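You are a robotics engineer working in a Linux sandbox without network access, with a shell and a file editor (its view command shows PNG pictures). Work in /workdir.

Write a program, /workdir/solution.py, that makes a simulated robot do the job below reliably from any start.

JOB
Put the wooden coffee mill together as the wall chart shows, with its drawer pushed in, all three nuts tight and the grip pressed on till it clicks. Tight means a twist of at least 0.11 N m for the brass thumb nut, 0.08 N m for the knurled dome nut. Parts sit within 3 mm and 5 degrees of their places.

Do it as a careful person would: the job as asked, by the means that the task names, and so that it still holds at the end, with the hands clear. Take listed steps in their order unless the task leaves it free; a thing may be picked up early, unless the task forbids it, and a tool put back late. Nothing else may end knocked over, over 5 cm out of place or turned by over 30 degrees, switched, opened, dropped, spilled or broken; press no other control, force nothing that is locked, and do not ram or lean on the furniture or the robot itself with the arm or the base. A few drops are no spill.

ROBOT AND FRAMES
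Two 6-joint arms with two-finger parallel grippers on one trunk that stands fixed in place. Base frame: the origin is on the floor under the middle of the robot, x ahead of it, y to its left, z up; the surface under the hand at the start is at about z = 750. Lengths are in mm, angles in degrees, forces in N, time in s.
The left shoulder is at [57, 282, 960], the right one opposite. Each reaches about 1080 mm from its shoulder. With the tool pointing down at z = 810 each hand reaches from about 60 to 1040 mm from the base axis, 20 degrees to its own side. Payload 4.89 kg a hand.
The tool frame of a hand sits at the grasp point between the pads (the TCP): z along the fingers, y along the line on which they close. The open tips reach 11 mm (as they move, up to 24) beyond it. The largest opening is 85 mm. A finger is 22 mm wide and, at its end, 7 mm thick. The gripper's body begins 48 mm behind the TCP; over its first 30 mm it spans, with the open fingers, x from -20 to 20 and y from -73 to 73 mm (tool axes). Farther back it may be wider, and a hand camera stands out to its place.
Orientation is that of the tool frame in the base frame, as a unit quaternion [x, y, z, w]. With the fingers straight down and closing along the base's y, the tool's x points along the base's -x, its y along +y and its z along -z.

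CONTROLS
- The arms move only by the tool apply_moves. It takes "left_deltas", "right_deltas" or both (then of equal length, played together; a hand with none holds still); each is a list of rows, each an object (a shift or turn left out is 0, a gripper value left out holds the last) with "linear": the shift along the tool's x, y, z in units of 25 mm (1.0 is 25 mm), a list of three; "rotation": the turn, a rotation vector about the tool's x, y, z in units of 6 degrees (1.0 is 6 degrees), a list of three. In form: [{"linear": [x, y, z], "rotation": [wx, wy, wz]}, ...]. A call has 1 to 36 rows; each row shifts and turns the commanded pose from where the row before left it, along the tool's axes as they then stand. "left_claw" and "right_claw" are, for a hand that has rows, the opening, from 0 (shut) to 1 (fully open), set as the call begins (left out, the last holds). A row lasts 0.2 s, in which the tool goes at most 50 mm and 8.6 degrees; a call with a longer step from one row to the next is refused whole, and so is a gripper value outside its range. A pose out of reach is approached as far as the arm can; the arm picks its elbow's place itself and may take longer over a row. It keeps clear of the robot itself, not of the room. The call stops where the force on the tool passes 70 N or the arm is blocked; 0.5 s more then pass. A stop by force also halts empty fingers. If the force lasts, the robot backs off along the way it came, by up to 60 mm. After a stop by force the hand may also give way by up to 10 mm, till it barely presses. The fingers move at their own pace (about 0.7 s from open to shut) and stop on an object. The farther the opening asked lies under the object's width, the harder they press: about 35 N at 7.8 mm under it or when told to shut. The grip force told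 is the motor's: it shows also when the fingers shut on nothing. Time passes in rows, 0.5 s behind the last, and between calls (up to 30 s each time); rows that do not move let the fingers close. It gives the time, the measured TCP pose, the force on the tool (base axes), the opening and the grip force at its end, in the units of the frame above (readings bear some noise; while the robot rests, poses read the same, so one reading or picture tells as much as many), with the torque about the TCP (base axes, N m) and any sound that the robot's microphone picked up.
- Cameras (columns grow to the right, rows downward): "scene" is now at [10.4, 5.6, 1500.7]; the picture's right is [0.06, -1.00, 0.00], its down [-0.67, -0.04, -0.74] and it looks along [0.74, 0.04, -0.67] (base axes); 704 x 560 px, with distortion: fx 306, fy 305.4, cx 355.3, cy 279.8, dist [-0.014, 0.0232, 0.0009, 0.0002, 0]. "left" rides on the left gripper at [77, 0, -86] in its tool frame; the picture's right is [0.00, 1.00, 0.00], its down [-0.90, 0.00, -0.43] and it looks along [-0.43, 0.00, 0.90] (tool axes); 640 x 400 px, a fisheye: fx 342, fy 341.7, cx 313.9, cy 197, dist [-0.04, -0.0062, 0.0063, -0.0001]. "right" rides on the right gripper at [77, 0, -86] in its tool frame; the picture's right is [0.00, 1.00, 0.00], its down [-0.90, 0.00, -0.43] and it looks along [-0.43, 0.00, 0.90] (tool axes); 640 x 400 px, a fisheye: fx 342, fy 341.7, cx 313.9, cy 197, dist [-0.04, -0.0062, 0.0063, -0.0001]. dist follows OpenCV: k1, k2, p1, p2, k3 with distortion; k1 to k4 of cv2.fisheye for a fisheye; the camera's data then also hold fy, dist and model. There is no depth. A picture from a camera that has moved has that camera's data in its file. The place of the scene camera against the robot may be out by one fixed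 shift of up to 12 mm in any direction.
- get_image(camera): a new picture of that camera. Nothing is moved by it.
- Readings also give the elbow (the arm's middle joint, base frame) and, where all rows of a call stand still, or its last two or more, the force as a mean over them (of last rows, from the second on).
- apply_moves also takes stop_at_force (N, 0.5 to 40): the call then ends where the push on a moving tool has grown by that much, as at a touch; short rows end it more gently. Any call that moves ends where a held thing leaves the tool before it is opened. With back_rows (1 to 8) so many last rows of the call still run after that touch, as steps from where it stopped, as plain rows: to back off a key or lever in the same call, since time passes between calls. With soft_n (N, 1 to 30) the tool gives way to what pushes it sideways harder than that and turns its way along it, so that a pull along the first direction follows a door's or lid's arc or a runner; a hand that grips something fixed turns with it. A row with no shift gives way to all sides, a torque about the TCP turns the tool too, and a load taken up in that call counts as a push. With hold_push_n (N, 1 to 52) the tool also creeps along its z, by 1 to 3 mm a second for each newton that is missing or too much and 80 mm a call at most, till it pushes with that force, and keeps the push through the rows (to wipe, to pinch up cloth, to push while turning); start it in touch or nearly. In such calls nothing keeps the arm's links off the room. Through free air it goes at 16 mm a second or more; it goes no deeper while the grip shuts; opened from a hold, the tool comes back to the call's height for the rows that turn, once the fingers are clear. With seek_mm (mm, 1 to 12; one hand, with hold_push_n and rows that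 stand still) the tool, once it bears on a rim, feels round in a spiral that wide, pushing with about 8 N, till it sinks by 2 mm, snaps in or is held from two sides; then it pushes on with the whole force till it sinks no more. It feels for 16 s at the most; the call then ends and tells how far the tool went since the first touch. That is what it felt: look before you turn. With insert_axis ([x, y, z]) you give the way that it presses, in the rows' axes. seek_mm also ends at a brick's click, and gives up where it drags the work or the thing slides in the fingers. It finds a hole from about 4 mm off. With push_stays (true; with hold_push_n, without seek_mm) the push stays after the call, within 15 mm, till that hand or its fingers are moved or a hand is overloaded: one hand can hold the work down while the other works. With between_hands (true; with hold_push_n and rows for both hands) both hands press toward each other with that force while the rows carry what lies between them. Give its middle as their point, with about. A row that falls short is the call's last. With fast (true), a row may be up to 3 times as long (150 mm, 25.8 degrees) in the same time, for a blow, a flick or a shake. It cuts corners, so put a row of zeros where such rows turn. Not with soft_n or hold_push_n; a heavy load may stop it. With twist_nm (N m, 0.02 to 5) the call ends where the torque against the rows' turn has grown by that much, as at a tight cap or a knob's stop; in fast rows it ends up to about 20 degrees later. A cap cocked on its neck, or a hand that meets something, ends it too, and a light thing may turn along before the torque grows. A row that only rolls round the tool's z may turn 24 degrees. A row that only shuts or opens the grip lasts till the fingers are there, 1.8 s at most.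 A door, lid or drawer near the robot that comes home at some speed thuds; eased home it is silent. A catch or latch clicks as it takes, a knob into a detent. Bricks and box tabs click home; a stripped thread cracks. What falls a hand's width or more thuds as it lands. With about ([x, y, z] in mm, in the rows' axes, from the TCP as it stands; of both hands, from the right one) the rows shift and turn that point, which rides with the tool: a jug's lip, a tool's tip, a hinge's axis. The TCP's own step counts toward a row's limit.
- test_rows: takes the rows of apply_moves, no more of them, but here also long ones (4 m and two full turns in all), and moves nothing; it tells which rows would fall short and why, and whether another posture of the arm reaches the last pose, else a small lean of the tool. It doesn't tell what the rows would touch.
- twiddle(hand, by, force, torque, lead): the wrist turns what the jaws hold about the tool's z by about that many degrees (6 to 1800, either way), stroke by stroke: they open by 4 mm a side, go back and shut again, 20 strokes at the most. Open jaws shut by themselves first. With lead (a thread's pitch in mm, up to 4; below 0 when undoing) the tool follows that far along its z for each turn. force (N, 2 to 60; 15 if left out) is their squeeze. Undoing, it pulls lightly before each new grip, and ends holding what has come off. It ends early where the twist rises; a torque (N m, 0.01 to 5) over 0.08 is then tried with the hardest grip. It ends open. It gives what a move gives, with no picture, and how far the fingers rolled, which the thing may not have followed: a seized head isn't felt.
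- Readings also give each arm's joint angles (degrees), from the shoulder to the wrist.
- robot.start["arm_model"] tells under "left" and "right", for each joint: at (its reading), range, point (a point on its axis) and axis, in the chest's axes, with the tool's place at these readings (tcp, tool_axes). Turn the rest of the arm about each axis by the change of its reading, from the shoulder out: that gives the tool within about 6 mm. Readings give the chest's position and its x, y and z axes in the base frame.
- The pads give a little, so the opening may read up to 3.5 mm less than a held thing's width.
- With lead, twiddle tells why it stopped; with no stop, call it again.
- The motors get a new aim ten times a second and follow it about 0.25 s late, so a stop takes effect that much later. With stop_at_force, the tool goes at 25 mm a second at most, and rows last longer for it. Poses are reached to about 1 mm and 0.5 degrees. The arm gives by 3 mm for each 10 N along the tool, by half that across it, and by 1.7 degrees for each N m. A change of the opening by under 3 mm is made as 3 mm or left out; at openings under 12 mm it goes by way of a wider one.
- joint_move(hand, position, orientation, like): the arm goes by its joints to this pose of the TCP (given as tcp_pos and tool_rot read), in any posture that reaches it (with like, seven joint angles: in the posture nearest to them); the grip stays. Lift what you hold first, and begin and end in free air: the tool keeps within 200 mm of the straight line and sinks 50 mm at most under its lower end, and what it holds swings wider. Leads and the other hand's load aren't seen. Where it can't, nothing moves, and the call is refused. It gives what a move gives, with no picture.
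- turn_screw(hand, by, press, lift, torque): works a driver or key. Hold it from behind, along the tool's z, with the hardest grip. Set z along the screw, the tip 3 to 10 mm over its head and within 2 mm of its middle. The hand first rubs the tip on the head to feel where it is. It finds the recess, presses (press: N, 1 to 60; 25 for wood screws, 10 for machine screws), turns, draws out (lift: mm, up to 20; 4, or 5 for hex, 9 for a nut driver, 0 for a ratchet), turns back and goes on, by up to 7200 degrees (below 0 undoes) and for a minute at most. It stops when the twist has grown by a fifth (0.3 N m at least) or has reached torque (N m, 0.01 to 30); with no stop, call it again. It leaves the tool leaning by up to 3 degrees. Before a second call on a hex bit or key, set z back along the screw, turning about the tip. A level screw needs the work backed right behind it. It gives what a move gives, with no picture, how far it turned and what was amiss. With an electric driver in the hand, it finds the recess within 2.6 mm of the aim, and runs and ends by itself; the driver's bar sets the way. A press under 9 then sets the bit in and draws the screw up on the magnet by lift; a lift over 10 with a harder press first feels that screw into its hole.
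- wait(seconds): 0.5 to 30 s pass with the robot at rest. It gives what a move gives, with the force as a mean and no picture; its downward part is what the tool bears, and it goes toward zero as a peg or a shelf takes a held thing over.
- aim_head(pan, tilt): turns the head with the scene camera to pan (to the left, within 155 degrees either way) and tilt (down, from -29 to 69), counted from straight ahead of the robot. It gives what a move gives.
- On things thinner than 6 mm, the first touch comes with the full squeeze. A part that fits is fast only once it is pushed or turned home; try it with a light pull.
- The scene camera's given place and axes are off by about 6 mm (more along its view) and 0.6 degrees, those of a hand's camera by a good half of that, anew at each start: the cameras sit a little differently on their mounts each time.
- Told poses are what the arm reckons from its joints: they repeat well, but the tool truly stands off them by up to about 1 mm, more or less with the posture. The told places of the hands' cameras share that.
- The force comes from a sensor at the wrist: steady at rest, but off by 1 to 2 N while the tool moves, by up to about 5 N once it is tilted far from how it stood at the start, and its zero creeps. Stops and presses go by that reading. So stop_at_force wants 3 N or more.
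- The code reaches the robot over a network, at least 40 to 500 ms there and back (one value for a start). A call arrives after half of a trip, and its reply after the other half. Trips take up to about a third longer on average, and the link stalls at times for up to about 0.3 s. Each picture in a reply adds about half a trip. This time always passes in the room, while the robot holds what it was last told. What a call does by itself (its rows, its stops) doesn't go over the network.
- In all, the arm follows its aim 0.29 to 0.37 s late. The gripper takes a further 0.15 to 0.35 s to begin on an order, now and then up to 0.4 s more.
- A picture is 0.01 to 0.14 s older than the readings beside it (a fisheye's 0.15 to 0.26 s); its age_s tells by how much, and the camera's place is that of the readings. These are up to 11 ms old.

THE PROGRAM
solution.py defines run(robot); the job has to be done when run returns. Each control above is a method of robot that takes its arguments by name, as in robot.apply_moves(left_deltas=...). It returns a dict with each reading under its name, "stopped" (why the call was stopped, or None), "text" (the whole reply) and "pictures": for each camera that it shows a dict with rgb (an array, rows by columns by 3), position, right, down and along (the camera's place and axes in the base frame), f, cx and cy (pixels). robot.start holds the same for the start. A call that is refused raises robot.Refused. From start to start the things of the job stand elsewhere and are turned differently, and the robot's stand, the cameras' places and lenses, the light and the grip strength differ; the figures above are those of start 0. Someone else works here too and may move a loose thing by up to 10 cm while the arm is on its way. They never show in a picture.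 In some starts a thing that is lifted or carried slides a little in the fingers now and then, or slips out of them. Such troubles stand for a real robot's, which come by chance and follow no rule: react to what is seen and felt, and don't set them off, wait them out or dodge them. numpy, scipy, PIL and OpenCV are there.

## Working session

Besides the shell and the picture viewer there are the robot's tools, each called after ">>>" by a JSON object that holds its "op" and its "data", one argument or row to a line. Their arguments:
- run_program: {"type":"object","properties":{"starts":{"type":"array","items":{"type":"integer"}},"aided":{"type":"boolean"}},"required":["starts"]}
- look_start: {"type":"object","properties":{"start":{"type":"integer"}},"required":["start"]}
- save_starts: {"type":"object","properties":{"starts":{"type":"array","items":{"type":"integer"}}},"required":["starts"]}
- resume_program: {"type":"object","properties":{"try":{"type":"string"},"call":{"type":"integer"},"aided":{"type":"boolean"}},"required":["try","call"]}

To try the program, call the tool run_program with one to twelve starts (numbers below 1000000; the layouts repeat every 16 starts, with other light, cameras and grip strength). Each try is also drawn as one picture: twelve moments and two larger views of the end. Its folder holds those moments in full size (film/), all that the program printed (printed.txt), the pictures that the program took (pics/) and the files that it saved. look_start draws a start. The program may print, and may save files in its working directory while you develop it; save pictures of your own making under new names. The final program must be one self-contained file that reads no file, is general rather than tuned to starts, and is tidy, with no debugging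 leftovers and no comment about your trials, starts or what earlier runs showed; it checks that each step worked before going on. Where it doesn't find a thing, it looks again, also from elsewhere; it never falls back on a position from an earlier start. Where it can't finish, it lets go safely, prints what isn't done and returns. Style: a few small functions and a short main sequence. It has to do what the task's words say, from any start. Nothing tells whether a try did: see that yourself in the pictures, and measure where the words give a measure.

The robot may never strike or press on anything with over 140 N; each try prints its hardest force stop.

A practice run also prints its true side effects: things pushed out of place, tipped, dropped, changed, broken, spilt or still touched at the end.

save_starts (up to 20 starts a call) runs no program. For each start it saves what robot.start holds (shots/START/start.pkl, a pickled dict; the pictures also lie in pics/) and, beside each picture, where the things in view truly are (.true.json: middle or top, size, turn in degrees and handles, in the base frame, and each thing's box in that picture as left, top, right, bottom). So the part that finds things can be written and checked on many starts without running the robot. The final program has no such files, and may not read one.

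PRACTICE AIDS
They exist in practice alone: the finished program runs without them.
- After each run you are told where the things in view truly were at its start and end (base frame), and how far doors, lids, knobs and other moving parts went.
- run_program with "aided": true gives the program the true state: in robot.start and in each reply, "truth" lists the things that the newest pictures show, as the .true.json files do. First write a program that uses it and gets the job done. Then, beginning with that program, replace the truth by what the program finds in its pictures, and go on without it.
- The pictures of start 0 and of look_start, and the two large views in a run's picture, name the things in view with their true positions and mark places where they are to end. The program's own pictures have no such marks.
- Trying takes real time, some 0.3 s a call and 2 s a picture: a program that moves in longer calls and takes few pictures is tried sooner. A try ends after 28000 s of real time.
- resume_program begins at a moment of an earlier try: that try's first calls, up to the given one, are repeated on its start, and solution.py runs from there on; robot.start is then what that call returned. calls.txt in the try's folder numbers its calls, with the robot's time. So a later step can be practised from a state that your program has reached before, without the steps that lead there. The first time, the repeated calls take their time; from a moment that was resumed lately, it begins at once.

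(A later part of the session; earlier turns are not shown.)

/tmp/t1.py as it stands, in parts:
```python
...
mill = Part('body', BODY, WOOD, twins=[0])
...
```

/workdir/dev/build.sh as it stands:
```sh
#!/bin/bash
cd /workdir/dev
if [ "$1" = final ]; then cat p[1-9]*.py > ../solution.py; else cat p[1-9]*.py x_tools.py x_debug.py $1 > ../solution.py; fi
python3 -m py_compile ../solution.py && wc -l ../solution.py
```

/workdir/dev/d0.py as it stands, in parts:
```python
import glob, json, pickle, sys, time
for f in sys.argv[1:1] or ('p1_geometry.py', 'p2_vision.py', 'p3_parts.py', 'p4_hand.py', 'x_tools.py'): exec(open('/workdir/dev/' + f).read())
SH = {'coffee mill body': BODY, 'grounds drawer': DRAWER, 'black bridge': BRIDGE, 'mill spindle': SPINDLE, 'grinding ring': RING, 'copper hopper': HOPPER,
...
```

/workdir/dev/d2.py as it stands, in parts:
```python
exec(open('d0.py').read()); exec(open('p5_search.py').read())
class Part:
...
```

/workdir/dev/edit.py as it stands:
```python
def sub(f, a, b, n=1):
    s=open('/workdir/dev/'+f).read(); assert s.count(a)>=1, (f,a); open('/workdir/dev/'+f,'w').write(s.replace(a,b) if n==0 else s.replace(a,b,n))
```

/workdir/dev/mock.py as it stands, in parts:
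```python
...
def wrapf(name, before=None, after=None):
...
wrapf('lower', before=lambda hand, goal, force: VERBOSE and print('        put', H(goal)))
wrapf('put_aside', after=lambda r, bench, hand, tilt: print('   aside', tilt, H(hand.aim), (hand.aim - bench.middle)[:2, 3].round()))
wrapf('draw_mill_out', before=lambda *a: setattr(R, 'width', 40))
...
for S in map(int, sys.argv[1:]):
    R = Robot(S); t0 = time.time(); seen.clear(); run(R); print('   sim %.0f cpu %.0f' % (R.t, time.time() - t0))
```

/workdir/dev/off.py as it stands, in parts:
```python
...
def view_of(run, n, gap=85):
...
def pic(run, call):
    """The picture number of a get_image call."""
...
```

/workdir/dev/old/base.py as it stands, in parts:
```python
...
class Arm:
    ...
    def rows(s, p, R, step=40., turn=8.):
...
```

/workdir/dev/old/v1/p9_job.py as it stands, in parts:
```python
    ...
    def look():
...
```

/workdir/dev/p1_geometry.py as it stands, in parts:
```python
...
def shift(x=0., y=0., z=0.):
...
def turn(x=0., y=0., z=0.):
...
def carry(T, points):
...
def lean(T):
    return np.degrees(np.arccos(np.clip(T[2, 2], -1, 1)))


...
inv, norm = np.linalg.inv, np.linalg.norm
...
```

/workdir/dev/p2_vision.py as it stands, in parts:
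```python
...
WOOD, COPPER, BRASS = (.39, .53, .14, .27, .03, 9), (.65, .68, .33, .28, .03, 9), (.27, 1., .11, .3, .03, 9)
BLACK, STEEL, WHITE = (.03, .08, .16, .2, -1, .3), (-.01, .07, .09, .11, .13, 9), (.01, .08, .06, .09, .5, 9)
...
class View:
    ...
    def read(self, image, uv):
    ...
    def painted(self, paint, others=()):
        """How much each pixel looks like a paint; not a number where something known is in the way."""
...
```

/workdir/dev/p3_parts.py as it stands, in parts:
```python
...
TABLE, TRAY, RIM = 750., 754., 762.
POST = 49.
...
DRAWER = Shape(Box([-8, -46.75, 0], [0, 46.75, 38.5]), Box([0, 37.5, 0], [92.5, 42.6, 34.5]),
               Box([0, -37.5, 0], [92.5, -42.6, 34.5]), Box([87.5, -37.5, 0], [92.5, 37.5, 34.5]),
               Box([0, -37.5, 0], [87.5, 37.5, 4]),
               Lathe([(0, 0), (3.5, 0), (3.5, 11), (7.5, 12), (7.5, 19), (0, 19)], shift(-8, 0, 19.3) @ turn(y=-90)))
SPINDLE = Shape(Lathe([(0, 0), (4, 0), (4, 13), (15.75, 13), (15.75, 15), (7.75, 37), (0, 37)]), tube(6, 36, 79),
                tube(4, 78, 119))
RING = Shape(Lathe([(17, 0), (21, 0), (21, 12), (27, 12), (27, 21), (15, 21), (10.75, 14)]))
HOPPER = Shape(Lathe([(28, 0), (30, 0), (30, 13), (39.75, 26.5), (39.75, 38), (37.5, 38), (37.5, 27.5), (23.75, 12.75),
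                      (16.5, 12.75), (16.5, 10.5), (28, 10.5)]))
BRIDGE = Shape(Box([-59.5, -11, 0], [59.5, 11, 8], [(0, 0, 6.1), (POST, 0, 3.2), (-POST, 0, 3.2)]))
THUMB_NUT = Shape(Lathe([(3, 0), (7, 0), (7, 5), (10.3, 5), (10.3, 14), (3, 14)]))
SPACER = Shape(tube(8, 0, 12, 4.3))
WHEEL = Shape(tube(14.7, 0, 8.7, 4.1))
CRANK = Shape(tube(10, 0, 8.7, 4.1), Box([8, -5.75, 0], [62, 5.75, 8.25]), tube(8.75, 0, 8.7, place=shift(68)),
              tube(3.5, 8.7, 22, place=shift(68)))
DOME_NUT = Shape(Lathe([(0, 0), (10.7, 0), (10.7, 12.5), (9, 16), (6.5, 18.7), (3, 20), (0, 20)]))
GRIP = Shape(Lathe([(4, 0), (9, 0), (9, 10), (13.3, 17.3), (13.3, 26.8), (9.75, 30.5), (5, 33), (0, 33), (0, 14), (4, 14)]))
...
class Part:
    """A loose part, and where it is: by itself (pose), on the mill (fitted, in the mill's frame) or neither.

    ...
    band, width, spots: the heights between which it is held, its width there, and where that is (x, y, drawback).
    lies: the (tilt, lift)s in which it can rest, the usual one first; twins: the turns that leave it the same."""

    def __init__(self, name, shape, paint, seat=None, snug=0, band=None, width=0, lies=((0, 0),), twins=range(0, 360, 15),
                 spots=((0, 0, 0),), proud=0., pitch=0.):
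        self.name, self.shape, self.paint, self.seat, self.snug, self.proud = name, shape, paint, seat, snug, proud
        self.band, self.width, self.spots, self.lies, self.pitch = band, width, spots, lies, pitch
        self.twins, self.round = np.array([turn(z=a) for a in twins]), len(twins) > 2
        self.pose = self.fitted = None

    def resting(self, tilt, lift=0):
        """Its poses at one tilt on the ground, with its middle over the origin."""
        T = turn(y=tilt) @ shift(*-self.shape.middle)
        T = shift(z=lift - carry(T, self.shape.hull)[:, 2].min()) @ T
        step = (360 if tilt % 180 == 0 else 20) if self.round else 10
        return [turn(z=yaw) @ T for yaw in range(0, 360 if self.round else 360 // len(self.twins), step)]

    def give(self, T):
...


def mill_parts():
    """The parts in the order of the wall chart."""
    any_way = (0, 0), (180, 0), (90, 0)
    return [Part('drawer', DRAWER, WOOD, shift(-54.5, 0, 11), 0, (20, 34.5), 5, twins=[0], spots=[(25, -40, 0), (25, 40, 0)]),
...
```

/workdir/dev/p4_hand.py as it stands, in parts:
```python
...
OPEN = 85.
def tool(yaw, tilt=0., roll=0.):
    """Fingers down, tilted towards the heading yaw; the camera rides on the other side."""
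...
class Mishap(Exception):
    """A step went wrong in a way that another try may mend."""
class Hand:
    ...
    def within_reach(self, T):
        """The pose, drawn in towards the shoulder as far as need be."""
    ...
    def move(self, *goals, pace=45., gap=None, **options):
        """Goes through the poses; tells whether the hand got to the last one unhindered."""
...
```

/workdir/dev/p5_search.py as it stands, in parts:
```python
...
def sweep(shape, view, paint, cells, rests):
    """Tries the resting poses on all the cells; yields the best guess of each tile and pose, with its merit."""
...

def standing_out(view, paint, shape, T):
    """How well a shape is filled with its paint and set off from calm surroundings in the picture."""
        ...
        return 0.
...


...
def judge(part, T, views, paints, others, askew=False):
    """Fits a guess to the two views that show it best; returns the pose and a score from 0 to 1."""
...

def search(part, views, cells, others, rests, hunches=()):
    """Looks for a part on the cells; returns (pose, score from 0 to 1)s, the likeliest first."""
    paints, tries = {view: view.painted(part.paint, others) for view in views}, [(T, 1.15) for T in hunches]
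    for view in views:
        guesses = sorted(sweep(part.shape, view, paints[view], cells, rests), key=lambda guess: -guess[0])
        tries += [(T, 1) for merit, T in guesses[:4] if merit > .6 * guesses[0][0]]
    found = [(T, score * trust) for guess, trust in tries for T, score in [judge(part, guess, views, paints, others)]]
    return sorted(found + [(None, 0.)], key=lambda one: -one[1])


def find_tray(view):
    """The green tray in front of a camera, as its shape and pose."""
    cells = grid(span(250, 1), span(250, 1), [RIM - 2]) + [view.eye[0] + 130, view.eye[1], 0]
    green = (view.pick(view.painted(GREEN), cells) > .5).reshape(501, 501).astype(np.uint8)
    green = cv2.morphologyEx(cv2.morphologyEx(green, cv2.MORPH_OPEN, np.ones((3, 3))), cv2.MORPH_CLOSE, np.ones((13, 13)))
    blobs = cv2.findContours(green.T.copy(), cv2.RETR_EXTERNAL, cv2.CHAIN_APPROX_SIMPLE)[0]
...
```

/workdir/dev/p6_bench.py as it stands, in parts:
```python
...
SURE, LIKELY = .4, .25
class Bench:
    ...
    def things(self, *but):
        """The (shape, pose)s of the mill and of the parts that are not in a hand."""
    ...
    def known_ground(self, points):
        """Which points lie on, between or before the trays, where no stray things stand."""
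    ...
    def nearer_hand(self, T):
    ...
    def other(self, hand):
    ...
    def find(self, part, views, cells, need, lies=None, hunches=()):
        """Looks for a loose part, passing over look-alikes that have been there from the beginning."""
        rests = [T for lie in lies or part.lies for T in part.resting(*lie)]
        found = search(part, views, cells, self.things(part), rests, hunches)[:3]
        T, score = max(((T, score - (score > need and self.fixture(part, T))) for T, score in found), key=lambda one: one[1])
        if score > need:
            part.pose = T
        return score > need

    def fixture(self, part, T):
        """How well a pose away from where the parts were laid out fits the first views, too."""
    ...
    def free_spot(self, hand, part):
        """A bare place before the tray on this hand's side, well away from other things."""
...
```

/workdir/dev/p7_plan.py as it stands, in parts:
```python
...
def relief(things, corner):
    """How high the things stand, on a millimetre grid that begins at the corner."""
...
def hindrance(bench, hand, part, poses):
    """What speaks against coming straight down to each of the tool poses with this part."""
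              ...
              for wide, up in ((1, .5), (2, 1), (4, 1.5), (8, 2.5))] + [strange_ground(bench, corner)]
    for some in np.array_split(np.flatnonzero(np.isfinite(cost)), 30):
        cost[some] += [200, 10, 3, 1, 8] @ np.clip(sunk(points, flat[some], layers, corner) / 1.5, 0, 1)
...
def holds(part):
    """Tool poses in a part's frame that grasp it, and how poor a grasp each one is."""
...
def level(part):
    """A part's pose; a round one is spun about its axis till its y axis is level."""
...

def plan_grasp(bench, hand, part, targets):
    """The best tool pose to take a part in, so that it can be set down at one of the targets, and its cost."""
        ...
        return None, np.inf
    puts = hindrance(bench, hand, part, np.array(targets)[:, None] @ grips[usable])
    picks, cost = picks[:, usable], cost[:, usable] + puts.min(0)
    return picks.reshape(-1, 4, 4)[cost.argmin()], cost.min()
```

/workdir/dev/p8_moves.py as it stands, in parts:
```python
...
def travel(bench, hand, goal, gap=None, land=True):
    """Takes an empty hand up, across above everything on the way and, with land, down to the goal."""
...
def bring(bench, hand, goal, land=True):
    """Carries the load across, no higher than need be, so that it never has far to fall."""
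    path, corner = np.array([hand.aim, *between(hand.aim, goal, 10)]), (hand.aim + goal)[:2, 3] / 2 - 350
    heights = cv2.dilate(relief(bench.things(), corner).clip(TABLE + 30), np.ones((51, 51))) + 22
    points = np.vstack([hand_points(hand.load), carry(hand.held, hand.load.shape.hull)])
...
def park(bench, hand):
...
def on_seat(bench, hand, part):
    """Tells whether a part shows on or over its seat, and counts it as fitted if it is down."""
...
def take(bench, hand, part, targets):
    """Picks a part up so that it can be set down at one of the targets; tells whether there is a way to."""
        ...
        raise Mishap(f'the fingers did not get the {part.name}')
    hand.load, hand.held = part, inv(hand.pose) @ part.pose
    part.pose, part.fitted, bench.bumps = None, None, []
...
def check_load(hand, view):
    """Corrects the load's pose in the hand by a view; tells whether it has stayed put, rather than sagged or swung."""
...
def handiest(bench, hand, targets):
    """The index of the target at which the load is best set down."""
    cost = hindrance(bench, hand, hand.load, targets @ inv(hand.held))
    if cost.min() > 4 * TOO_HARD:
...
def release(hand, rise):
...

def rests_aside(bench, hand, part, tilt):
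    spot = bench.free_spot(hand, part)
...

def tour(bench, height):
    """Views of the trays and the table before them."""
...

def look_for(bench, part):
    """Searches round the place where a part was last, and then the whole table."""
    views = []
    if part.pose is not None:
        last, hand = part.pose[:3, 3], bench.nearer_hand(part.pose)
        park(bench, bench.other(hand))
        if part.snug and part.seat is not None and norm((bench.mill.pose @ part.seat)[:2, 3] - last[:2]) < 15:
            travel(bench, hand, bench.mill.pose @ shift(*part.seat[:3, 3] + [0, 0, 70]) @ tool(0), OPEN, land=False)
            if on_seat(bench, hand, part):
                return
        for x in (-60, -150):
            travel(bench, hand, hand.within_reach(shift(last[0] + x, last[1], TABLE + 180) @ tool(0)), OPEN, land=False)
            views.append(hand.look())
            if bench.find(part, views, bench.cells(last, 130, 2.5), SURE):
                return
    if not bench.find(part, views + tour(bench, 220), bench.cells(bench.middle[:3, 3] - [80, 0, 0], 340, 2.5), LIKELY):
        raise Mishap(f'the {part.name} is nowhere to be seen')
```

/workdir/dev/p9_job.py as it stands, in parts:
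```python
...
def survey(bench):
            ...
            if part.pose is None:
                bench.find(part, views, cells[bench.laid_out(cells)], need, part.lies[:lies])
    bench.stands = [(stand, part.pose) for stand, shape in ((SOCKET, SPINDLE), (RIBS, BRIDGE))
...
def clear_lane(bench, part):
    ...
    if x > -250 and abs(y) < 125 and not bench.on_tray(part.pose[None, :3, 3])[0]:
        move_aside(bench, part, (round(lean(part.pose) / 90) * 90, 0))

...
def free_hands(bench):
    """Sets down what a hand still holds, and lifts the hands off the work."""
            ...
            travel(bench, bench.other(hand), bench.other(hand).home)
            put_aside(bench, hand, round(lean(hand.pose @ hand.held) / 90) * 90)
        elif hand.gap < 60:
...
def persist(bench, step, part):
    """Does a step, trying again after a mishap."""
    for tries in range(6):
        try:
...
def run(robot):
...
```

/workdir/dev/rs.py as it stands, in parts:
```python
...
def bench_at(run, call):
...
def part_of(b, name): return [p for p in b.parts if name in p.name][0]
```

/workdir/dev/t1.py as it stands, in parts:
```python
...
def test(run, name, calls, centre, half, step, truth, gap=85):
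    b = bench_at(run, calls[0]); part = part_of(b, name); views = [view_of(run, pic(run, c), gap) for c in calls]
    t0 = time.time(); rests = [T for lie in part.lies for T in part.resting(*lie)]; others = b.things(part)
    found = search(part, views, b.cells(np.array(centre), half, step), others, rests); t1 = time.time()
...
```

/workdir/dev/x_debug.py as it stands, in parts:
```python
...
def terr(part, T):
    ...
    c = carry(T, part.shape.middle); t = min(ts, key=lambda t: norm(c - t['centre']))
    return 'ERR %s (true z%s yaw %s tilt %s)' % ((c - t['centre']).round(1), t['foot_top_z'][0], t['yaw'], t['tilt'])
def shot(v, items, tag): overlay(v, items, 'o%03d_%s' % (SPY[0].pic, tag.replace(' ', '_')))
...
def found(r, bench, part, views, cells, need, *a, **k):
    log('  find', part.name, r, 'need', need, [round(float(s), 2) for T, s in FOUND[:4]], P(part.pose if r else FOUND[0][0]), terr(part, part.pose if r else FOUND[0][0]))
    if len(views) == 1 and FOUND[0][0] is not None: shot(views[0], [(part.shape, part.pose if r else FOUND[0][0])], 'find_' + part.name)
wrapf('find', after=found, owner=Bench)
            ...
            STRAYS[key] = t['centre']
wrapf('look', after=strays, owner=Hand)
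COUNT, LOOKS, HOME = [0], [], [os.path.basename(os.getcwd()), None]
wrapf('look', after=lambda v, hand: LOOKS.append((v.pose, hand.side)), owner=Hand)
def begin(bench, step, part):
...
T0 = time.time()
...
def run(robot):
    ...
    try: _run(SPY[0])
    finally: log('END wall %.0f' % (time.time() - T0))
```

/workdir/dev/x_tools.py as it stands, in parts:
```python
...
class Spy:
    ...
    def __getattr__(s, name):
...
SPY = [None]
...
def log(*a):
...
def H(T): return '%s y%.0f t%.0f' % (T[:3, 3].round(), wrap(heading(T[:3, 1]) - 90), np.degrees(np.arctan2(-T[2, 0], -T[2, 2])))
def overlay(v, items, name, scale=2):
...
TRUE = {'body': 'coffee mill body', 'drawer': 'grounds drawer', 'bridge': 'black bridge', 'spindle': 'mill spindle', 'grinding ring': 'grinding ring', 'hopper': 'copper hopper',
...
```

View /tmp/m.png

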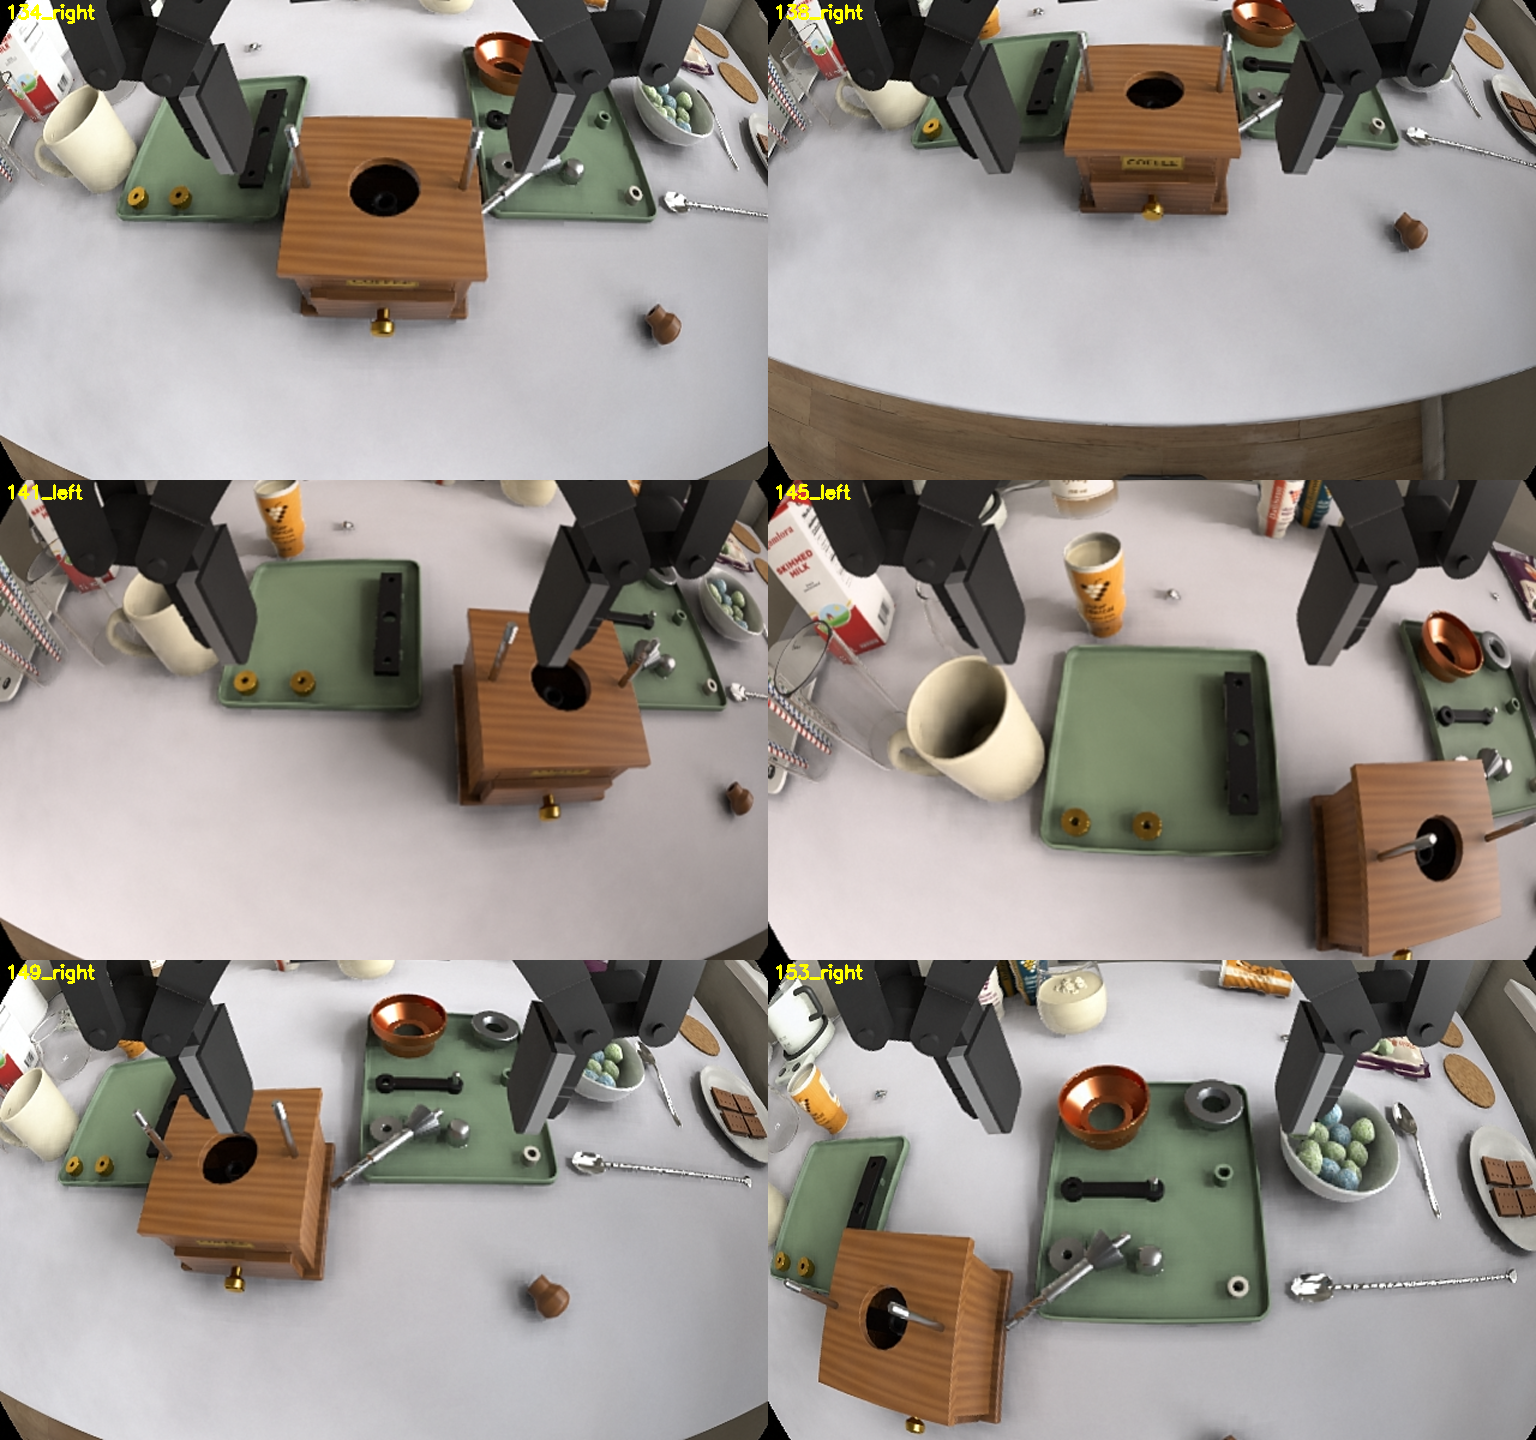

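```bash
cd /workdir/dev; python3 - <<'E'
from edit import sub
# ---- parts
sub('p3_parts.py', '''    lies: the (tilt, lift)s in which it can rest, the usual one first; twins: the turns that leave it the same."""

    def __init__(self, name, shape, paint, seat=None, snug=0, band=None, width=0, lies=((0, 0),), twins=range(0, 360, 15),
                 spots=((0, 0, 0),), proud=0., pitch=0.):
        self.name, self.shape, self.paint, self.seat, self.snug, self.proud = name, shape, paint, seat, snug, proud
        self.band, self.width, self.spots, self.lies, self.pitch = band, width, spots, lies, pitch
        self.twins, self.round = np.array([turn(z=a) for a in twins]), len(twins) > 2
        self.pose = self.fitted = None

    def resting(self, tilt, lift=0):
        """Its poses at one tilt on the ground, with its middle over the origin."""
        T = turn(y=tilt) @ shift(*-self.shape.middle)
        T = shift(z=lift - carry(T, self.shape.hull)[:, 2].min()) @ T
        step = (360 if tilt % 180 == 0 else 20) if self.round else 10
        return [turn(z=yaw) @ T for yaw in range(0, 360 if self.round else 360 // len(self.twins), step)]
''', '''    lies: the tilts at which it can rest, the usual one first; asides: those at which it may be let go on the table.
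    twins: the turns that leave it the same; stand: how high it may be propped up in its tray."""

    def __init__(self, name, shape, paint, seat=None, snug=0, band=None, width=0, lies=(0,), asides=(0,),
                 twins=range(0, 360, 15), spots=((0, 0, 0),), proud=0., pitch=0., stand=0):
        self.name, self.shape, self.paint, self.seat, self.snug, self.proud = name, shape, paint, seat, snug, proud
        self.band, self.width, self.spots, self.pitch = band, width, spots, pitch
        self.lies, self.asides, self.stand = lies, asides, stand
        self.twins, self.round = np.array([turn(z=a) for a in twins]), len(twins) > 2
        self.pose, self.fitted, self.astray = None, None, False

    def resting(self, tilts, lifts=(0,)):
        """Its poses at these tilts on the ground, with its middle over the origin."""
        found = []
        for tilt, lift in product(tilts, lifts):
            T = turn(y=tilt) @ shift(*-self.shape.middle)
            T = shift(z=lift - carry(T, self.shape.hull)[:, 2].min()) @ T
            step = 360 if self.round and tilt % 180 == 0 else 20 if self.shape.radius < 45 else 10
            found += [turn(z=yaw) @ T for yaw in range(0, 360 if self.round else 360 // len(self.twins), step)]
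        return np.array(found)
''')
s=open('p3_parts.py').read(); a=s.index("    any_way = ")
s=s[:a]+'''    def thumb_nut(side, y):
        return Part(side + ' thumb nut', THUMB_NUT, BRASS, shift(0, y, 132), 8, (5, 14), 20.6, (0, 180, 90, 57), (0, 57, 90),
                    proud=5.5, pitch=1.)

    return [Part('drawer', DRAWER, WOOD, shift(-54.5, 0, 11), 0, (20, 34.5), 5, twins=[0], spots=[(25, -40, 0), (25, 40, 0)]),
            Part('spindle', SPINDLE, STEEL, shift(z=54), 13, (58, 79), 12, (0, 96.5), (96.5,)),
            Part('grinding ring', RING, STEEL, shift(z=74), 12, (12, 21), 54, (0, 180, 90, 63.5), (0, 63.5, 78), proud=2.5),
            Part('hopper', HOPPER, COPPER, shift(z=86), 10, (26.5, 38), 79.5, (0, 180, 70), (0, 70)),
            Part('bridge', BRIDGE, BLACK, shift(z=124) @ turn(z=-90), 17, (0, 8), 22, twins=[0, 180], stand=7,
                 spots=[(0, 0, 0), (-14, 0, 4), (14, 0, 4), (-26, 0, 7), (26, 0, 7)]),
            thumb_nut('left', POST), thumb_nut('right', -POST),
            Part('spacer', SPACER, WHITE, shift(z=134), 39, (0, 12), 16, (0, 90)),
            Part('setting wheel', WHEEL, STEEL, shift(z=146), 27, (0, 8.7), 29.4, (0, 90)),
            Part('crank', CRANK, BLACK, shift(z=155) @ turn(z=-15), 18, (0, 8.25), 11.5, (0, 190), (0, -65), [0],
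                 spots=[(24, 0, 0), (36, 0, 1), (46, 0, 6)]),
            Part('dome nut', DOME_NUT, STEEL, shift(z=164), 10, (0, 12.5), 21.4, (0, 90, 180), (0, 90), proud=8.7, pitch=1.25),
            Part('grip', GRIP, WOOD, None, 14, (17.3, 26.8), 26.6, (90, 76, 0, 180), (0, 90), proud=8.)]
'''
open('p3_parts.py','w').write(s)
# ---- search
sub('p5_search.py', '''    for view in views:
        guesses = sorted(sweep(part.shape, view, paints[view], cells, rests), key=lambda guess: -guess[0])
        tries += [(T, 1) for merit, T in guesses[:4] if merit > .6 * guesses[0][0]]
    found = [(T, score * trust) for guess, trust in tries for T, score in [judge(part, guess, views, paints, others)]]
''', '''    for view in views:
        tries += [(T, 1) for T in shortlist(part.shape, sweep(part.shape, view, paints[view], cells, rests))]
    found = [(T, score * trust * (1 - .12 * askew)) for guess, trust in tries for askew in range(1 + part.astray)
             for T, score in [judge(part, guess, views, paints, others, askew)]]
''')
sub('p5_search.py', '''def standing_out(''', '''def shortlist(shape, guesses):
    """The best few of (merit, pose)s, no more than three from one place."""
    guesses, kept = sorted(guesses, key=lambda guess: -guess[0]), []
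    for merit, T in guesses:
        rivals = sum(norm(carry(T - other, shape.middle)) < shape.radius for other in kept)
        if merit > .6 * guesses[0][0] and rivals < 3 and len(kept) < 6:
            kept.append(T)
    return kept


def standing_out(''')
sub('p6_bench.py', '''        rests = [T for lie in lies or part.lies for T in part.resting(*lie)]
        found = search(part, views, cells, self.things(part), rests, hunches)[:3]
        T, score = max(((T, score - (score > need and self.fixture(part, T))) for T, score in found), key=lambda one: one[1])
        if score > need:
            part.pose = T
        return score > need
''', '''        rests = part.resting(part.lies[:lies], {0, part.stand})
        for T, score in search(part, views, cells, self.things(part), rests, hunches):
            if score > need and score - self.fixture(part, T) > need:
                part.pose = T
                return True
        return False
''')
sub('p9_job.py', "need, part.lies[:lies])", "need, lies)")
# ---- plan
sub('p7_plan.py', '''    puts = hindrance(bench, hand, part, np.array(targets)[:, None] @ grips[usable])
''', '''    puts = put_costs(bench, hand, part, np.array(targets), grips[usable])
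''')
sub('p7_plan.py', '''def plan_grasp(''', '''def put_costs(bench, hand, part, targets, grips):
    """What speaks against setting a part down at each of the targets in each of the grips; upright is best."""
    return hindrance(bench, hand, part, targets[:, None] @ grips) + lean(targets)[:, None] / 8


def plan_grasp(''')
sub('p1_geometry.py', "np.clip(T[2, 2], -1, 1)", "np.clip(T[..., 2, 2], -1, 1)")
# ---- moves
sub('p8_moves.py', "cost = hindrance(bench, hand, hand.load, targets @ inv(hand.held))", "cost = put_costs(bench, hand, hand.load, targets, inv(hand.held)[None])")
sub('p8_moves.py', "hand.load, hand.held = part, inv(hand.pose) @ part.pose", "hand.load, hand.held = part, inv(hand.pose) @ level(part)")
sub('p8_moves.py', "relief(bench.things(), corner).clip(TABLE + 30)", "relief(bench.things() + bench.stands, corner).clip(RIM)")
s=open('p8_moves.py').read(); a=s.index("def rests_aside("); b=s.index("def tour(")
s=s[:a]+'''def rests_aside(bench, hand, part):
    return bench.free_spot(hand, part) @ (part.resting(part.asides)[:, None] @ part.twins).reshape(-1, 4, 4)


def put_aside(bench, hand):
    """Sets the load down on a free spot."""
    part = hand.load
    targets = rests_aside(bench, hand, part)
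    target = targets[handiest(bench, hand, targets)]
    bring(bench, hand, shift(z=15) @ target @ inv(hand.held))
    check_load(hand, hand.look())
    hand.move(shift(z=-8) @ target @ inv(hand.held), pace=3, stop_at_force=4)
    release(hand, 35)
    part.pose, part.astray = target, False


def move_aside(bench, part):
    """Moves a part to a free spot, with the nearer hand if that one can take it."""
    nearer = bench.nearer_hand(part.pose)
    for hand in (nearer, bench.other(nearer)):
        if take(bench, hand, part, rests_aside(bench, hand, part)):
            return put_aside(bench, hand)
    raise Mishap(f'there is no way to take the {part.name}')


def fetch(bench, part, targets):
    """Takes a part for one of the targets, by way of a free spot if it lies badly; returns the hand."""
    for _ in range(3):
        hand = bench.nearer_hand(part.pose)
        if not take(bench, hand, part, targets):
            move_aside(bench, part)
        elif part.astray and lean(hand.pose @ hand.held) > 1.5:
            put_aside(bench, hand)
        else:
            return hand
    raise Mishap(f'the {part.name} could not be turned the right way up')


'''+s[b:]
a=s.index("def look_for(")
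s=s[:a]+'''def look_for(bench, part):
    """Searches round the place where a part was last, and then the whole table."""
    views, part.astray = [], True
    if part.pose is not None:
        last, hand = carry(part.pose, part.shape.middle), bench.nearer_hand(part.pose)
        park(bench, bench.other(hand))
        if part.snug and part.seat is not None and norm((bench.mill.pose @ part.seat - part.pose)[:2, 3]) < 15:
            travel(bench, hand, bench.mill.pose @ shift(*part.seat[:3, 3] + [0, 0, 70]) @ tool(0), OPEN, land=False)
            if on_seat(bench, hand, part):
                return
        for yaw in (-100, 0, 100):
            above = shift(*last[:2], TABLE + 170) @ tool(yaw * hand.outward) @ shift(-15)
            travel(bench, hand, hand.within_reach(above), OPEN, land=False)
            views.append(hand.look())
        cells = bench.cells(last, 130, 2.5)
        if bench.find(part, views, cells[bench.known_ground(cells)], SURE):
            return
    views, cells = views + tour(bench, 220), bench.cells(bench.middle[:3, 3] - [80, 0, 0], 340, 2.5)
    known = bench.known_ground(cells)
    if not any(bench.find(part, views, cells[where], LIKELY) for where in (known, ~known)):
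        raise Mishap(f'the {part.name} is nowhere to be seen')
'''
open('p8_moves.py','w').write(s)
sub('p9_job.py', "move_aside(bench, part, (round(lean(part.pose) / 90) * 90, 0))", "move_aside(bench, part)")
sub('p9_job.py', "put_aside(bench, hand, round(lean(hand.pose @ hand.held) / 90) * 90)", "put_aside(bench, hand)")
sub('p9_job.py', "for tries in range(6):", "for tries in range(8):")
sub('mock.py', "after=lambda r, bench, hand, tilt: print('   aside', tilt,", "after=lambda r, bench, hand: print('   aside',")
sub('t1.py', "rests = [T for lie in part.lies for T in part.resting(*lie)]", "rests = part.resting(part.lies)")
E
python3 - <<'E'
exec(open('/workdir/dev/off.py').read())
for p in mill_parts(): print(p.name, round(p.shape.radius,1), len(p.resting(p.lies,{0,p.stand})), len(p.resting(p.asides))*len(p.twins), len(holds(p)[0]))
E
cd /tmp; time python3 /workdir/dev/mock.py 0 1 2 3 4 5 6 7 2>&1 | tail -60
```

```text
drawer 75.9 36 36 2420
spindle 59.6 37 864 760
grinding ring 29.1 38 888 447
hopper 44.2 20 456 525
bridge 60.6 36 36 1965
left thumb nut 12.5 38 888 447
right thumb nut 12.5 38 888 447
spacer 10.0 19 24 531
setting wheel 15.4 19 24 393
crank 44.7 36 36 2358
dome nut 14.7 20 456 531
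grip 18.8 38 456 453
START 0 mill [790. 120.] -> [681.9 120.2]
   grinding ring    right cost 15.8 [ 893. -117.  788.] y45 t25 tips [-0.2  0.2 15.8] rel [ 109. -231.]
   grip             right cost 22.6 [ 730. -125.  787.] y118 t31 tips [-0.2  0.1 15.3] rel [ -78. -223.]
The coffee mill is put together.
   sim 455 cpu 12
START 1 mill [840. -30.] -> [731.4 -30.6]
   aside [650. 210. 804.] y-45 t0 [-190.  240.]
   aside [ 653. -250.  808.] y90 t-60 [-187. -220.]
   grinding ring    right cost 15.8 [ 943. -267.  788.] y45 t25 tips [-0.2  0.2 15.8] rel [ 109. -231.]
   spacer           right cost 16.8 [ 774. -266.  780.] y0 t0 tips [1.3 5.8 1.6] rel [ -72. -236.]
The coffee mill is put together.
   sim 496 cpu 18
START 2 mill [790.  70.] -> [682.4  69.8]
   grinding ring    right cost 15.8 [ 893. -167.  788.] y45 t25 tips [-0.2  0.2 15.8] rel [ 109. -231.]
   spacer           right cost 11.7 [ 773. -163.  782.] y45 t-25 tips [-0.   0.2  6.4] rel [ -24. -240.]
   dome nut         right cost 10.4 [729. -55. 784.] y-15 t-25 tips [-0.5  0.5  7.7] rel [ -72. -122.]
   grip             right cost 9.4 [ 732. -162.  787.] y81 t-37 tips [-2.3 -0.6 15. ] rel [ -69. -258.]
The coffee mill is put together.
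   sim 449 cpu 13
START 3 mill [790.  70.] -> [681.   69.6]
   grip             right cost 17.0 [672.  45. 782.] y68 t-1 tips [ 4.3 -1.1 22.1] rel [-122.  -47.]
   aside [ 607. -163.  810.] y40 t0 [-183. -233.]
   grinding ring    right cost 15.8 [ 893. -167.  788.] y45 t25 tips [-0.2  0.2 15.8] rel [ 109. -231.]
   grip             right cost 11.5 [ 618. -153.  778.] y40 t-45 tips [ 2.2 -0.6 19.8] rel [-200. -247.]
The coffee mill is put together.
   sim 471 cpu 14
START 4 mill [790. -30.] -> [682.6 -29.6]
   grinding ring    right cost 15.8 [ 893. -267.  788.] y45 t25 tips [-0.2  0.2 15.8] rel [ 109. -231.]
The coffee mill is put together.
   sim 451 cpu 15
START 5 mill [790. -30.] -> [679.8 -30.7]
   grinding ring    right cost 15.8 [ 893. -267.  788.] y45 t25 tips [-0.2  0.2 15.8] rel [ 109. -231.]
The coffee mill is put together.
   sim 450 cpu 14
START 6 mill [790. -80.] -> [681.4 -75.2]
   aside [ 601. -312.  804.] y45 t0 [-189. -232.]
   grinding ring    right cost 15.8 [ 895. -309.  788.] y45 t25 tips [-0.2  0.2 15.8] rel [ 111. -223.]
   grip             right cost inf [ 724. -259.  790.] y116 t-1 tips [ 0.8 -0.  22. ] rel [ -56. -199.]
   aside [ 609. -305.  811.] y40 t0 [-181. -225.]
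   grip             right cost 10.8 [ 619. -296.  776.] y40 t-45 tips [ 4.  -0.  18.1] rel [-198. -239.]
The coffee mill is put together.
   sim 484 cpu 16
START 7 mill [787. -30.] -> [681.8 -29.8]
   grinding ring    right cost 15.8 [ 905. -267.  788.] y45 t25 tips [-0.2  0.2 15.8] rel [ 124. -231.]
   setting wheel    right cost 24.9 [ 722. -158.  780.] y0 t45 tips [ 3.9 -0.6  8.9] rel [ -52. -128.]
   grip             right cost 19.2 [ 748. -215.  787.] y-61 t-31 tips [-0.2  0.1 15.3] rel [ -57. -164.]
The coffee mill is put together.
   sim 453 cpu 14
real	1m55.897s
user	1m54.035s
sys	0m0.838s
```

```bash
cd /workdir/dev; python3 - <<'E'
from edit import sub
sub('p3_parts.py', "step = 360 if self.round and tilt % 180 == 0 else 20 if self.shape.radius < 45 else 10", "step = 10 if self.shape.radius > 50 or not self.round else 20 if tilt % 180 else 360")
sub('p3_parts.py', "            found += [turn(z=yaw)", "            found += [turn(z=yaw)")
s=open('p5_search.py').read(); a=s.index("def search("); b=s.index("def find_tray(")
s=s[:a]+'''def search(part, views, cells, others, rests, hunches=()):
    """Looks for a part on the cells; returns (pose, score from 0 to 1)s, the likeliest first."""
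    def ranked(tries, askew):
        found = [(T, score * trust) for guess, trust in tries for T, score in [judge(part, guess, views, paints, others, askew)]]
        return sorted(found, key=lambda one: -one[1])

    paints = {view: view.painted(part.paint, others) for view in views}
    guesses = [T for view in views for T in shortlist(part.shape, sweep(part.shape, view, paints[view], cells, rests))]
    found = ranked([(T, 1.15) for T in hunches] + [(T, 1) for T in guesses], False)
    if part.astray:
        found += ranked([(T, .88) for T, _ in found[:7]], True)
    return sorted(found + [(None, 0.)], key=lambda one: -one[1])


'''+s[b:]
open('p5_search.py','w').write(s)
E
grep -n "step = " p3_parts.py
cat > t2.py <<'E'
exec(open('/workdir/dev/rs.py').read())
import resource
def test(run, name, calls, centre, half, step, truth, gap=85):
    b = bench_at(run, calls[0]); part = part_of(b, name); views = [view_of(run, pic(run, c), gap) for c in calls]; part.astray = True
    t0 = time.time(); cells = b.cells(np.array(centre), half, step); cells = cells[b.known_ground(cells)]
    found = search(part, views, cells, b.things(part), part.resting(part.lies))
    print(run, name, calls, 'truth', truth, 'search %.1fs' % (time.time() - t0))
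    for T, s in found[:5]:
        if T is not None: print('   %.2f' % s, carry(T, part.shape.middle) - truth[:3], 'tilt %.0f' % lean(T))
    if found[0][0] is not None: overlay(views[-1], [(part.shape, found[0][0])], '/tmp/t_%s_%d' % (run[-3:], calls[-1]))
if __name__ == '__main__':
    test('029_start203', 'spindle', [121, 124], (640, -100), 130, 2.5, np.array([631.5, -93.4, 777, 93]))
    test('029_start202', 'ring', [224, 227], (800, -61), 130, 2.5, np.array([818, -61, 779, 70]))
    print(resource.getrusage(0).ru_maxrss/1e3)
E
python3 t2.py; grep -A12 "DROP spindle" ../runs/029_start203/log.txt | head -5 | cut -c1-200
```

```text
54:            step = 10 if self.shape.radius > 50 or not self.round else 20 if tilt % 180 else 360
029_start203 spindle [121, 124] truth [631.5 -93.4 777.   93. ] search 24.3s
   0.53 [ -1.3   2.5 -12.5] tilt 95
   0.52 [ -1.2   2.5 -12.5] tilt 94
   0.47 [ -0.4   2.3 -14.2] tilt 96
   0.47 [ -0.3   2.4 -14.5] tilt 96
   0.35 [ 34.9  30.3 -16.3] tilt 96
029_start202 ring [224, 227] truth [818 -61 779  70] search 11.7s
   0.55 [-0.7 -0.5 -1.9] tilt 71
   0.54 [-0.6 -0.4 -1.9] tilt 71
   0.50 [ 1.6 -0.6 -4.4] tilt 70
   0.47 [ 1.2 -0.5 -3.9] tilt 71
   0.32 [-9.3 -6.5  1.8] tilt 90
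314.952
#100 t223 DROP spindle row 3 of 14 [ 694.4 -166.8  885.1]
#102 t228 MISHAP the spindle slipped out of the fingers | last fit 0.64
#106 t233   mill True 0.75 moved [-1.3 -0.5] [577.8  16.6 750. ][ 0.   0.  -1.2] ERR [-2.2 -0.4  1. ] (true z750.0 yaw -91.0 tilt 0)
#106 t233   seated spindle False False 0.35 [-2.2 -1.  -1.2][-1.3  0.9  0. ] ERR [-53.1 109.6  95.5] (true z744.0 yaw -142.0 tilt 93)
#108 t237   find spindle False need 0.4 [0.39, 0.27, 0.26, 0.2] [580.8  80.  764.8][-64.9  76.7  60.8] ERR [-40.6 231.6  -7.4] (true z744.0 yaw -142.0 tilt 93)
```

```bash
cd /workdir/dev; python3 - <<'E'
from edit import sub
sub('p3_parts.py', "step = 10 if self.shape.radius > 50 or not self.round else 20 if tilt % 180 else 360", "step = 360 if self.round and tilt % 180 == 0 else 20 if self.round and self.shape.radius < 50 else 10")
sub('p7_plan.py', "    for some in np.array_split(np.flatnonzero(np.isfinite(cost)), 30):", "    possible = np.flatnonzero(np.isfinite(cost))\n    for some in np.array_split(possible, len(possible) // 100 + 1):")
E
cat > x_fall.py <<'E'
# ---- practice only: lets go of parts while they are carried, and skips the screwing
START = int(HOME[0].split('start')[1]); RNG = np.random.default_rng(START); BUDGET, ARMED, BROKEN = {}, [], []
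def arm(bench, hand, goal, land=True):
    name = hand.load.name; BUDGET.setdefault(name, 1 + (RNG.random() < .25))
    if BUDGET[name] and sys._getframe(2).f_code.co_name != 'put_aside':
        BUDGET[name] -= 1; ARMED.append((hand, RNG.uniform(-.1, .9)))
def dropping(s, **k):
    call = Spy.__getattr__(s, 'apply_moves')
    if not ARMED: return call(**k)
    hand, share = ARMED.pop(); key, claw = hand.side + '_deltas', hand.side + '_claw'; rows = k[key]; cut = max(0, int(share * len(rows)))
    if cut: call(**{key: rows[:cut]})
    r = call(**{key: rows[cut:cut + 3], claw: min(1, (hand.load.width + 6) / 85)})
    log('DROP', hand.load.name, 'row', cut, 'of', len(rows), np.array(r[hand.side + '_tcp_pos']))
    return dict(call(**{key: [{}], claw: 0}), stopped='left')
def fake(bench, part):
    if part.seat is None: part.seat = bench.parts[-3].seat @ turn(z=-75) @ shift(68, 0, 8.7)
    hand = fetch(bench, part, bench.mill.pose @ shift(z=part.proud) @ part.seat @ part.twins)
    seats = bench.mill.pose @ shift(z=part.proud) @ part.seat @ part.twins
    bring(bench, hand, seats[handiest(bench, hand, seats)] @ inv(hand.held), land=False)
    check_load(hand, hand.look())
    put_aside(bench, hand)
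_persist2, DONE = persist, set()
def persist2(bench, step, part):
    if step in (clear_lane, draw_mill_out): return _persist2(bench, step, part)
    if part.name in DONE: return
    DONE.add(part.name)
    if step is not slide_drawer_in: step = fake if BROKEN or part.name == 'grip' else stack
    try: _persist2(bench, step, part); log('OK', part.name)
    except Mishap:
        log('FAILED', part.name)
        if part.name in ('spindle', 'bridge', 'spacer', 'setting wheel', 'crank', 'grinding ring', 'hopper'): BROKEN.append(part)
        with suppress(Mishap): free_hands(bench)
import sys
if START >= 200:
    wrapf('bring', before=arm); Spy.apply_moves = dropping; persist = persist2
E
python3 - <<'E'
s=open('/workdir/dev/x_debug.py').read()
s=s.replace("""    if len(views) == 1 and FOUND""","""    if part.astray:
        pickle.dump(dict(name=part.name, mill=bench.mill.pose, parts=[(p.pose, p.fitted) for p in bench.parts], views=[v.call for v in views], gaps=[v.gap for v in views], cells=cells.astype(np.float32), need=need, hunches=k.get('hunches', ()),
                         truth=[t for v in views for t in v.truth if t['name'] == TRUE[part.name]], result=r), open('f%03d_%d.pkl' % (SPY[0].n, len(cells)), 'wb'))
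    if part.astray and len(views) > 1 and FOUND[0][0] is not None: shot(views[min(1, len(views) - 1)], [(part.shape, part.pose if r else FOUND[0][0])], 'far_' + part.name)
    if len(views) == 1 and FOUND""")
s=s.replace("""wrapf('look', after=strays, owner=Hand)""","""wrapf('look', after=strays, owner=Hand)
wrapf('look', after=lambda v, hand: v.__dict__.update(call=SPY[0].n, gap=hand.gap, truth=SPY[0].truth), owner=Hand)
wrapf('put_aside', after=lambda r, bench, hand: log('  aside', H(hand.aim)))""")
s=s.replace("log('END wall %.0f' % (time.time() - T0))","log('END wall %.0f cpu %.0f mem %.0f' % (time.time() - T0, time.process_time(), __import__('resource').getrusage(0).ru_maxrss / 1e3))")
s=s.replace("""    return 'ERR %s (true z%s yaw %s tilt %s)' % ((c - t['centre']).round(1), t['foot_top_z'][0], t['yaw'], t['tilt'])""","""    return 'ERR %s%s (true z%s yaw %s tilt %s)' % ((c - t['centre']).round(1), ' lean %.0f' % lean(T) if lean(T) > .5 else '', t['foot_top_z'][0], t['yaw'], t['tilt'])""")
open('/workdir/dev/x_debug.py','w').write(s)
E
./build.sh x_fall.py; cd /tmp; /usr/bin/time -v python3 /workdir/dev/mock.py 8 9 2>&1 | grep -v "^\s*[A-Z].*: 0$" | head -24
```

```text
1597 ../solution.py
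bash: line 515: /usr/bin/time: No such file or directory
```

```bash
cd /workdir/dev; sed -i "s/print('   sim %.0f cpu %.0f' % (R.t, time.time() - t0))/print('   sim %.0f cpu %.0f mem %.0f' % (R.t, time.time() - t0, __import__('resource').getrusage(0).ru_maxrss \/ 1e3))/" mock.py; cd /tmp; (python3 /workdir/dev/mock.py 8 9 10 11 > a.txt 2>&1 &  python3 /workdir/dev/mock.py 12 13 14 15 > b.txt 2>&1; wait); cat a.txt b.txt
```

```text
START 8 mill [854.  16.] -> [731.   19.6]
   aside [649. 261. 804.] y-45 t0 [-205.  245.]
   grinding ring    right cost 15.8 [ 943. -217.  788.] y45 t25 tips [-0.2  0.2 15.8] rel [  95. -227.]
   grip             right cost 21.1 [ 779. -180.  787.] y108 t-31 tips [-0.2 -0.1 15.3] rel [ -72. -224.]
The coffee mill is put together.
   sim 470 cpu 14 mem 210
START 9 mill [740. 120.] -> [621.6 119.1]
   aside [ 555. -101.  808.] y90 t-60 [-185. -221.]
   grinding ring    right cost 15.8 [ 843. -117.  788.] y45 t25 tips [-0.2  0.2 15.8] rel [ 109. -231.]
The coffee mill is put together.
   sim 471 cpu 15 mem 214
START 10 mill [740. 120.] -> [631.  120.3]
   grinding ring    right cost 15.8 [ 843. -117.  788.] y45 t25 tips [-0.2  0.2 15.8] rel [ 109. -231.]
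   grip             right cost inf [627. -90. 786.] y82 t-1 tips [ 0.8  0.  22. ] rel [-116. -232.]
   aside [ 558. -112.  811.] y40 t0 [-182. -232.]
   grip             right cost 9.2 [ 570. -102.  779.] y40 t-45 tips [ 1.4 -0.4 20.6] rel [-198. -246.]
The coffee mill is put together.
   sim 467 cpu 14 mem 214
START 11 mill [690.  20.] -> [575.5  16.4]
   aside [ 503. -202.  808.] y90 t-60 [-187. -222.]
   grinding ring    right cost 15.8 [ 793. -217.  788.] y45 t25 tips [-0.2  0.2 15.8] rel [ 109. -231.]
   spacer           right cost 10.0 [ 630. -221.  780.] y90 t0 tips [-0.   0.   1.6] rel [ -60. -241.]
The coffee mill is put together.
   sim 469 cpu 17 mem 214
START 12 mill [845.  75.] -> [730.4  68.9]
   aside [ 654. -152.  808.] y90 t-60 [-191. -227.]
   grinding ring    right cost 15.8 [ 943. -167.  788.] y45 t25 tips [-0.2  0.2 15.8] rel [ 104. -236.]
   spacer           right cost 18.4 [ 767. -185.  787.] y90 t0 tips [ 0.  -0.   8.8] rel [ -78. -260.]
The coffee mill is put together.
   sim 470 cpu 15 mem 209
START 13 mill [790.  70.] -> [680.8  70. ]
   grinding ring    right cost 15.8 [ 893. -167.  788.] y45 t25 tips [-0.2  0.2 15.8] rel [ 109. -231.]
   spacer           right cost 18.4 [715. -39. 787.] y90 t0 tips [-0.  -0.   8.8] rel [ -75. -109.]
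   grip             right cost 12.4 [ 745. -119.  782.] y-29 t-31 tips [ 4.8 -0.  19.2] rel [ -72. -174.]
The coffee mill is put together.
   sim 454 cpu 13 mem 213
START 14 mill [790. -37.] -> [682.  -30.9]
   grinding ring    right cost 15.8 [ 893. -267.  788.] y45 t25 tips [-0.2  0.2 15.8] rel [ 109. -224.]
   grip             right cost 11.7 [ 747. -217.  782.] y-17 t-46 tips [ 1.4  0.  12.2] rel [ -71. -171.]
The coffee mill is put together.
   sim 451 cpu 13 mem 215
START 15 mill [842. -72.] -> [721.5 -81. ]
   grinding ring    right cost 15.8 [ 943. -317.  788.] y45 t25 tips [-0.2  0.2 15.8] rel [ 107. -239.]
   grip             right cost 15.8 [ 789. -313.  786.] y41 t-46 tips [-2.7  0.7 16.4] rel [ -75. -267.]
The coffee mill is put together.
   sim 450 cpu 12 mem 215
```

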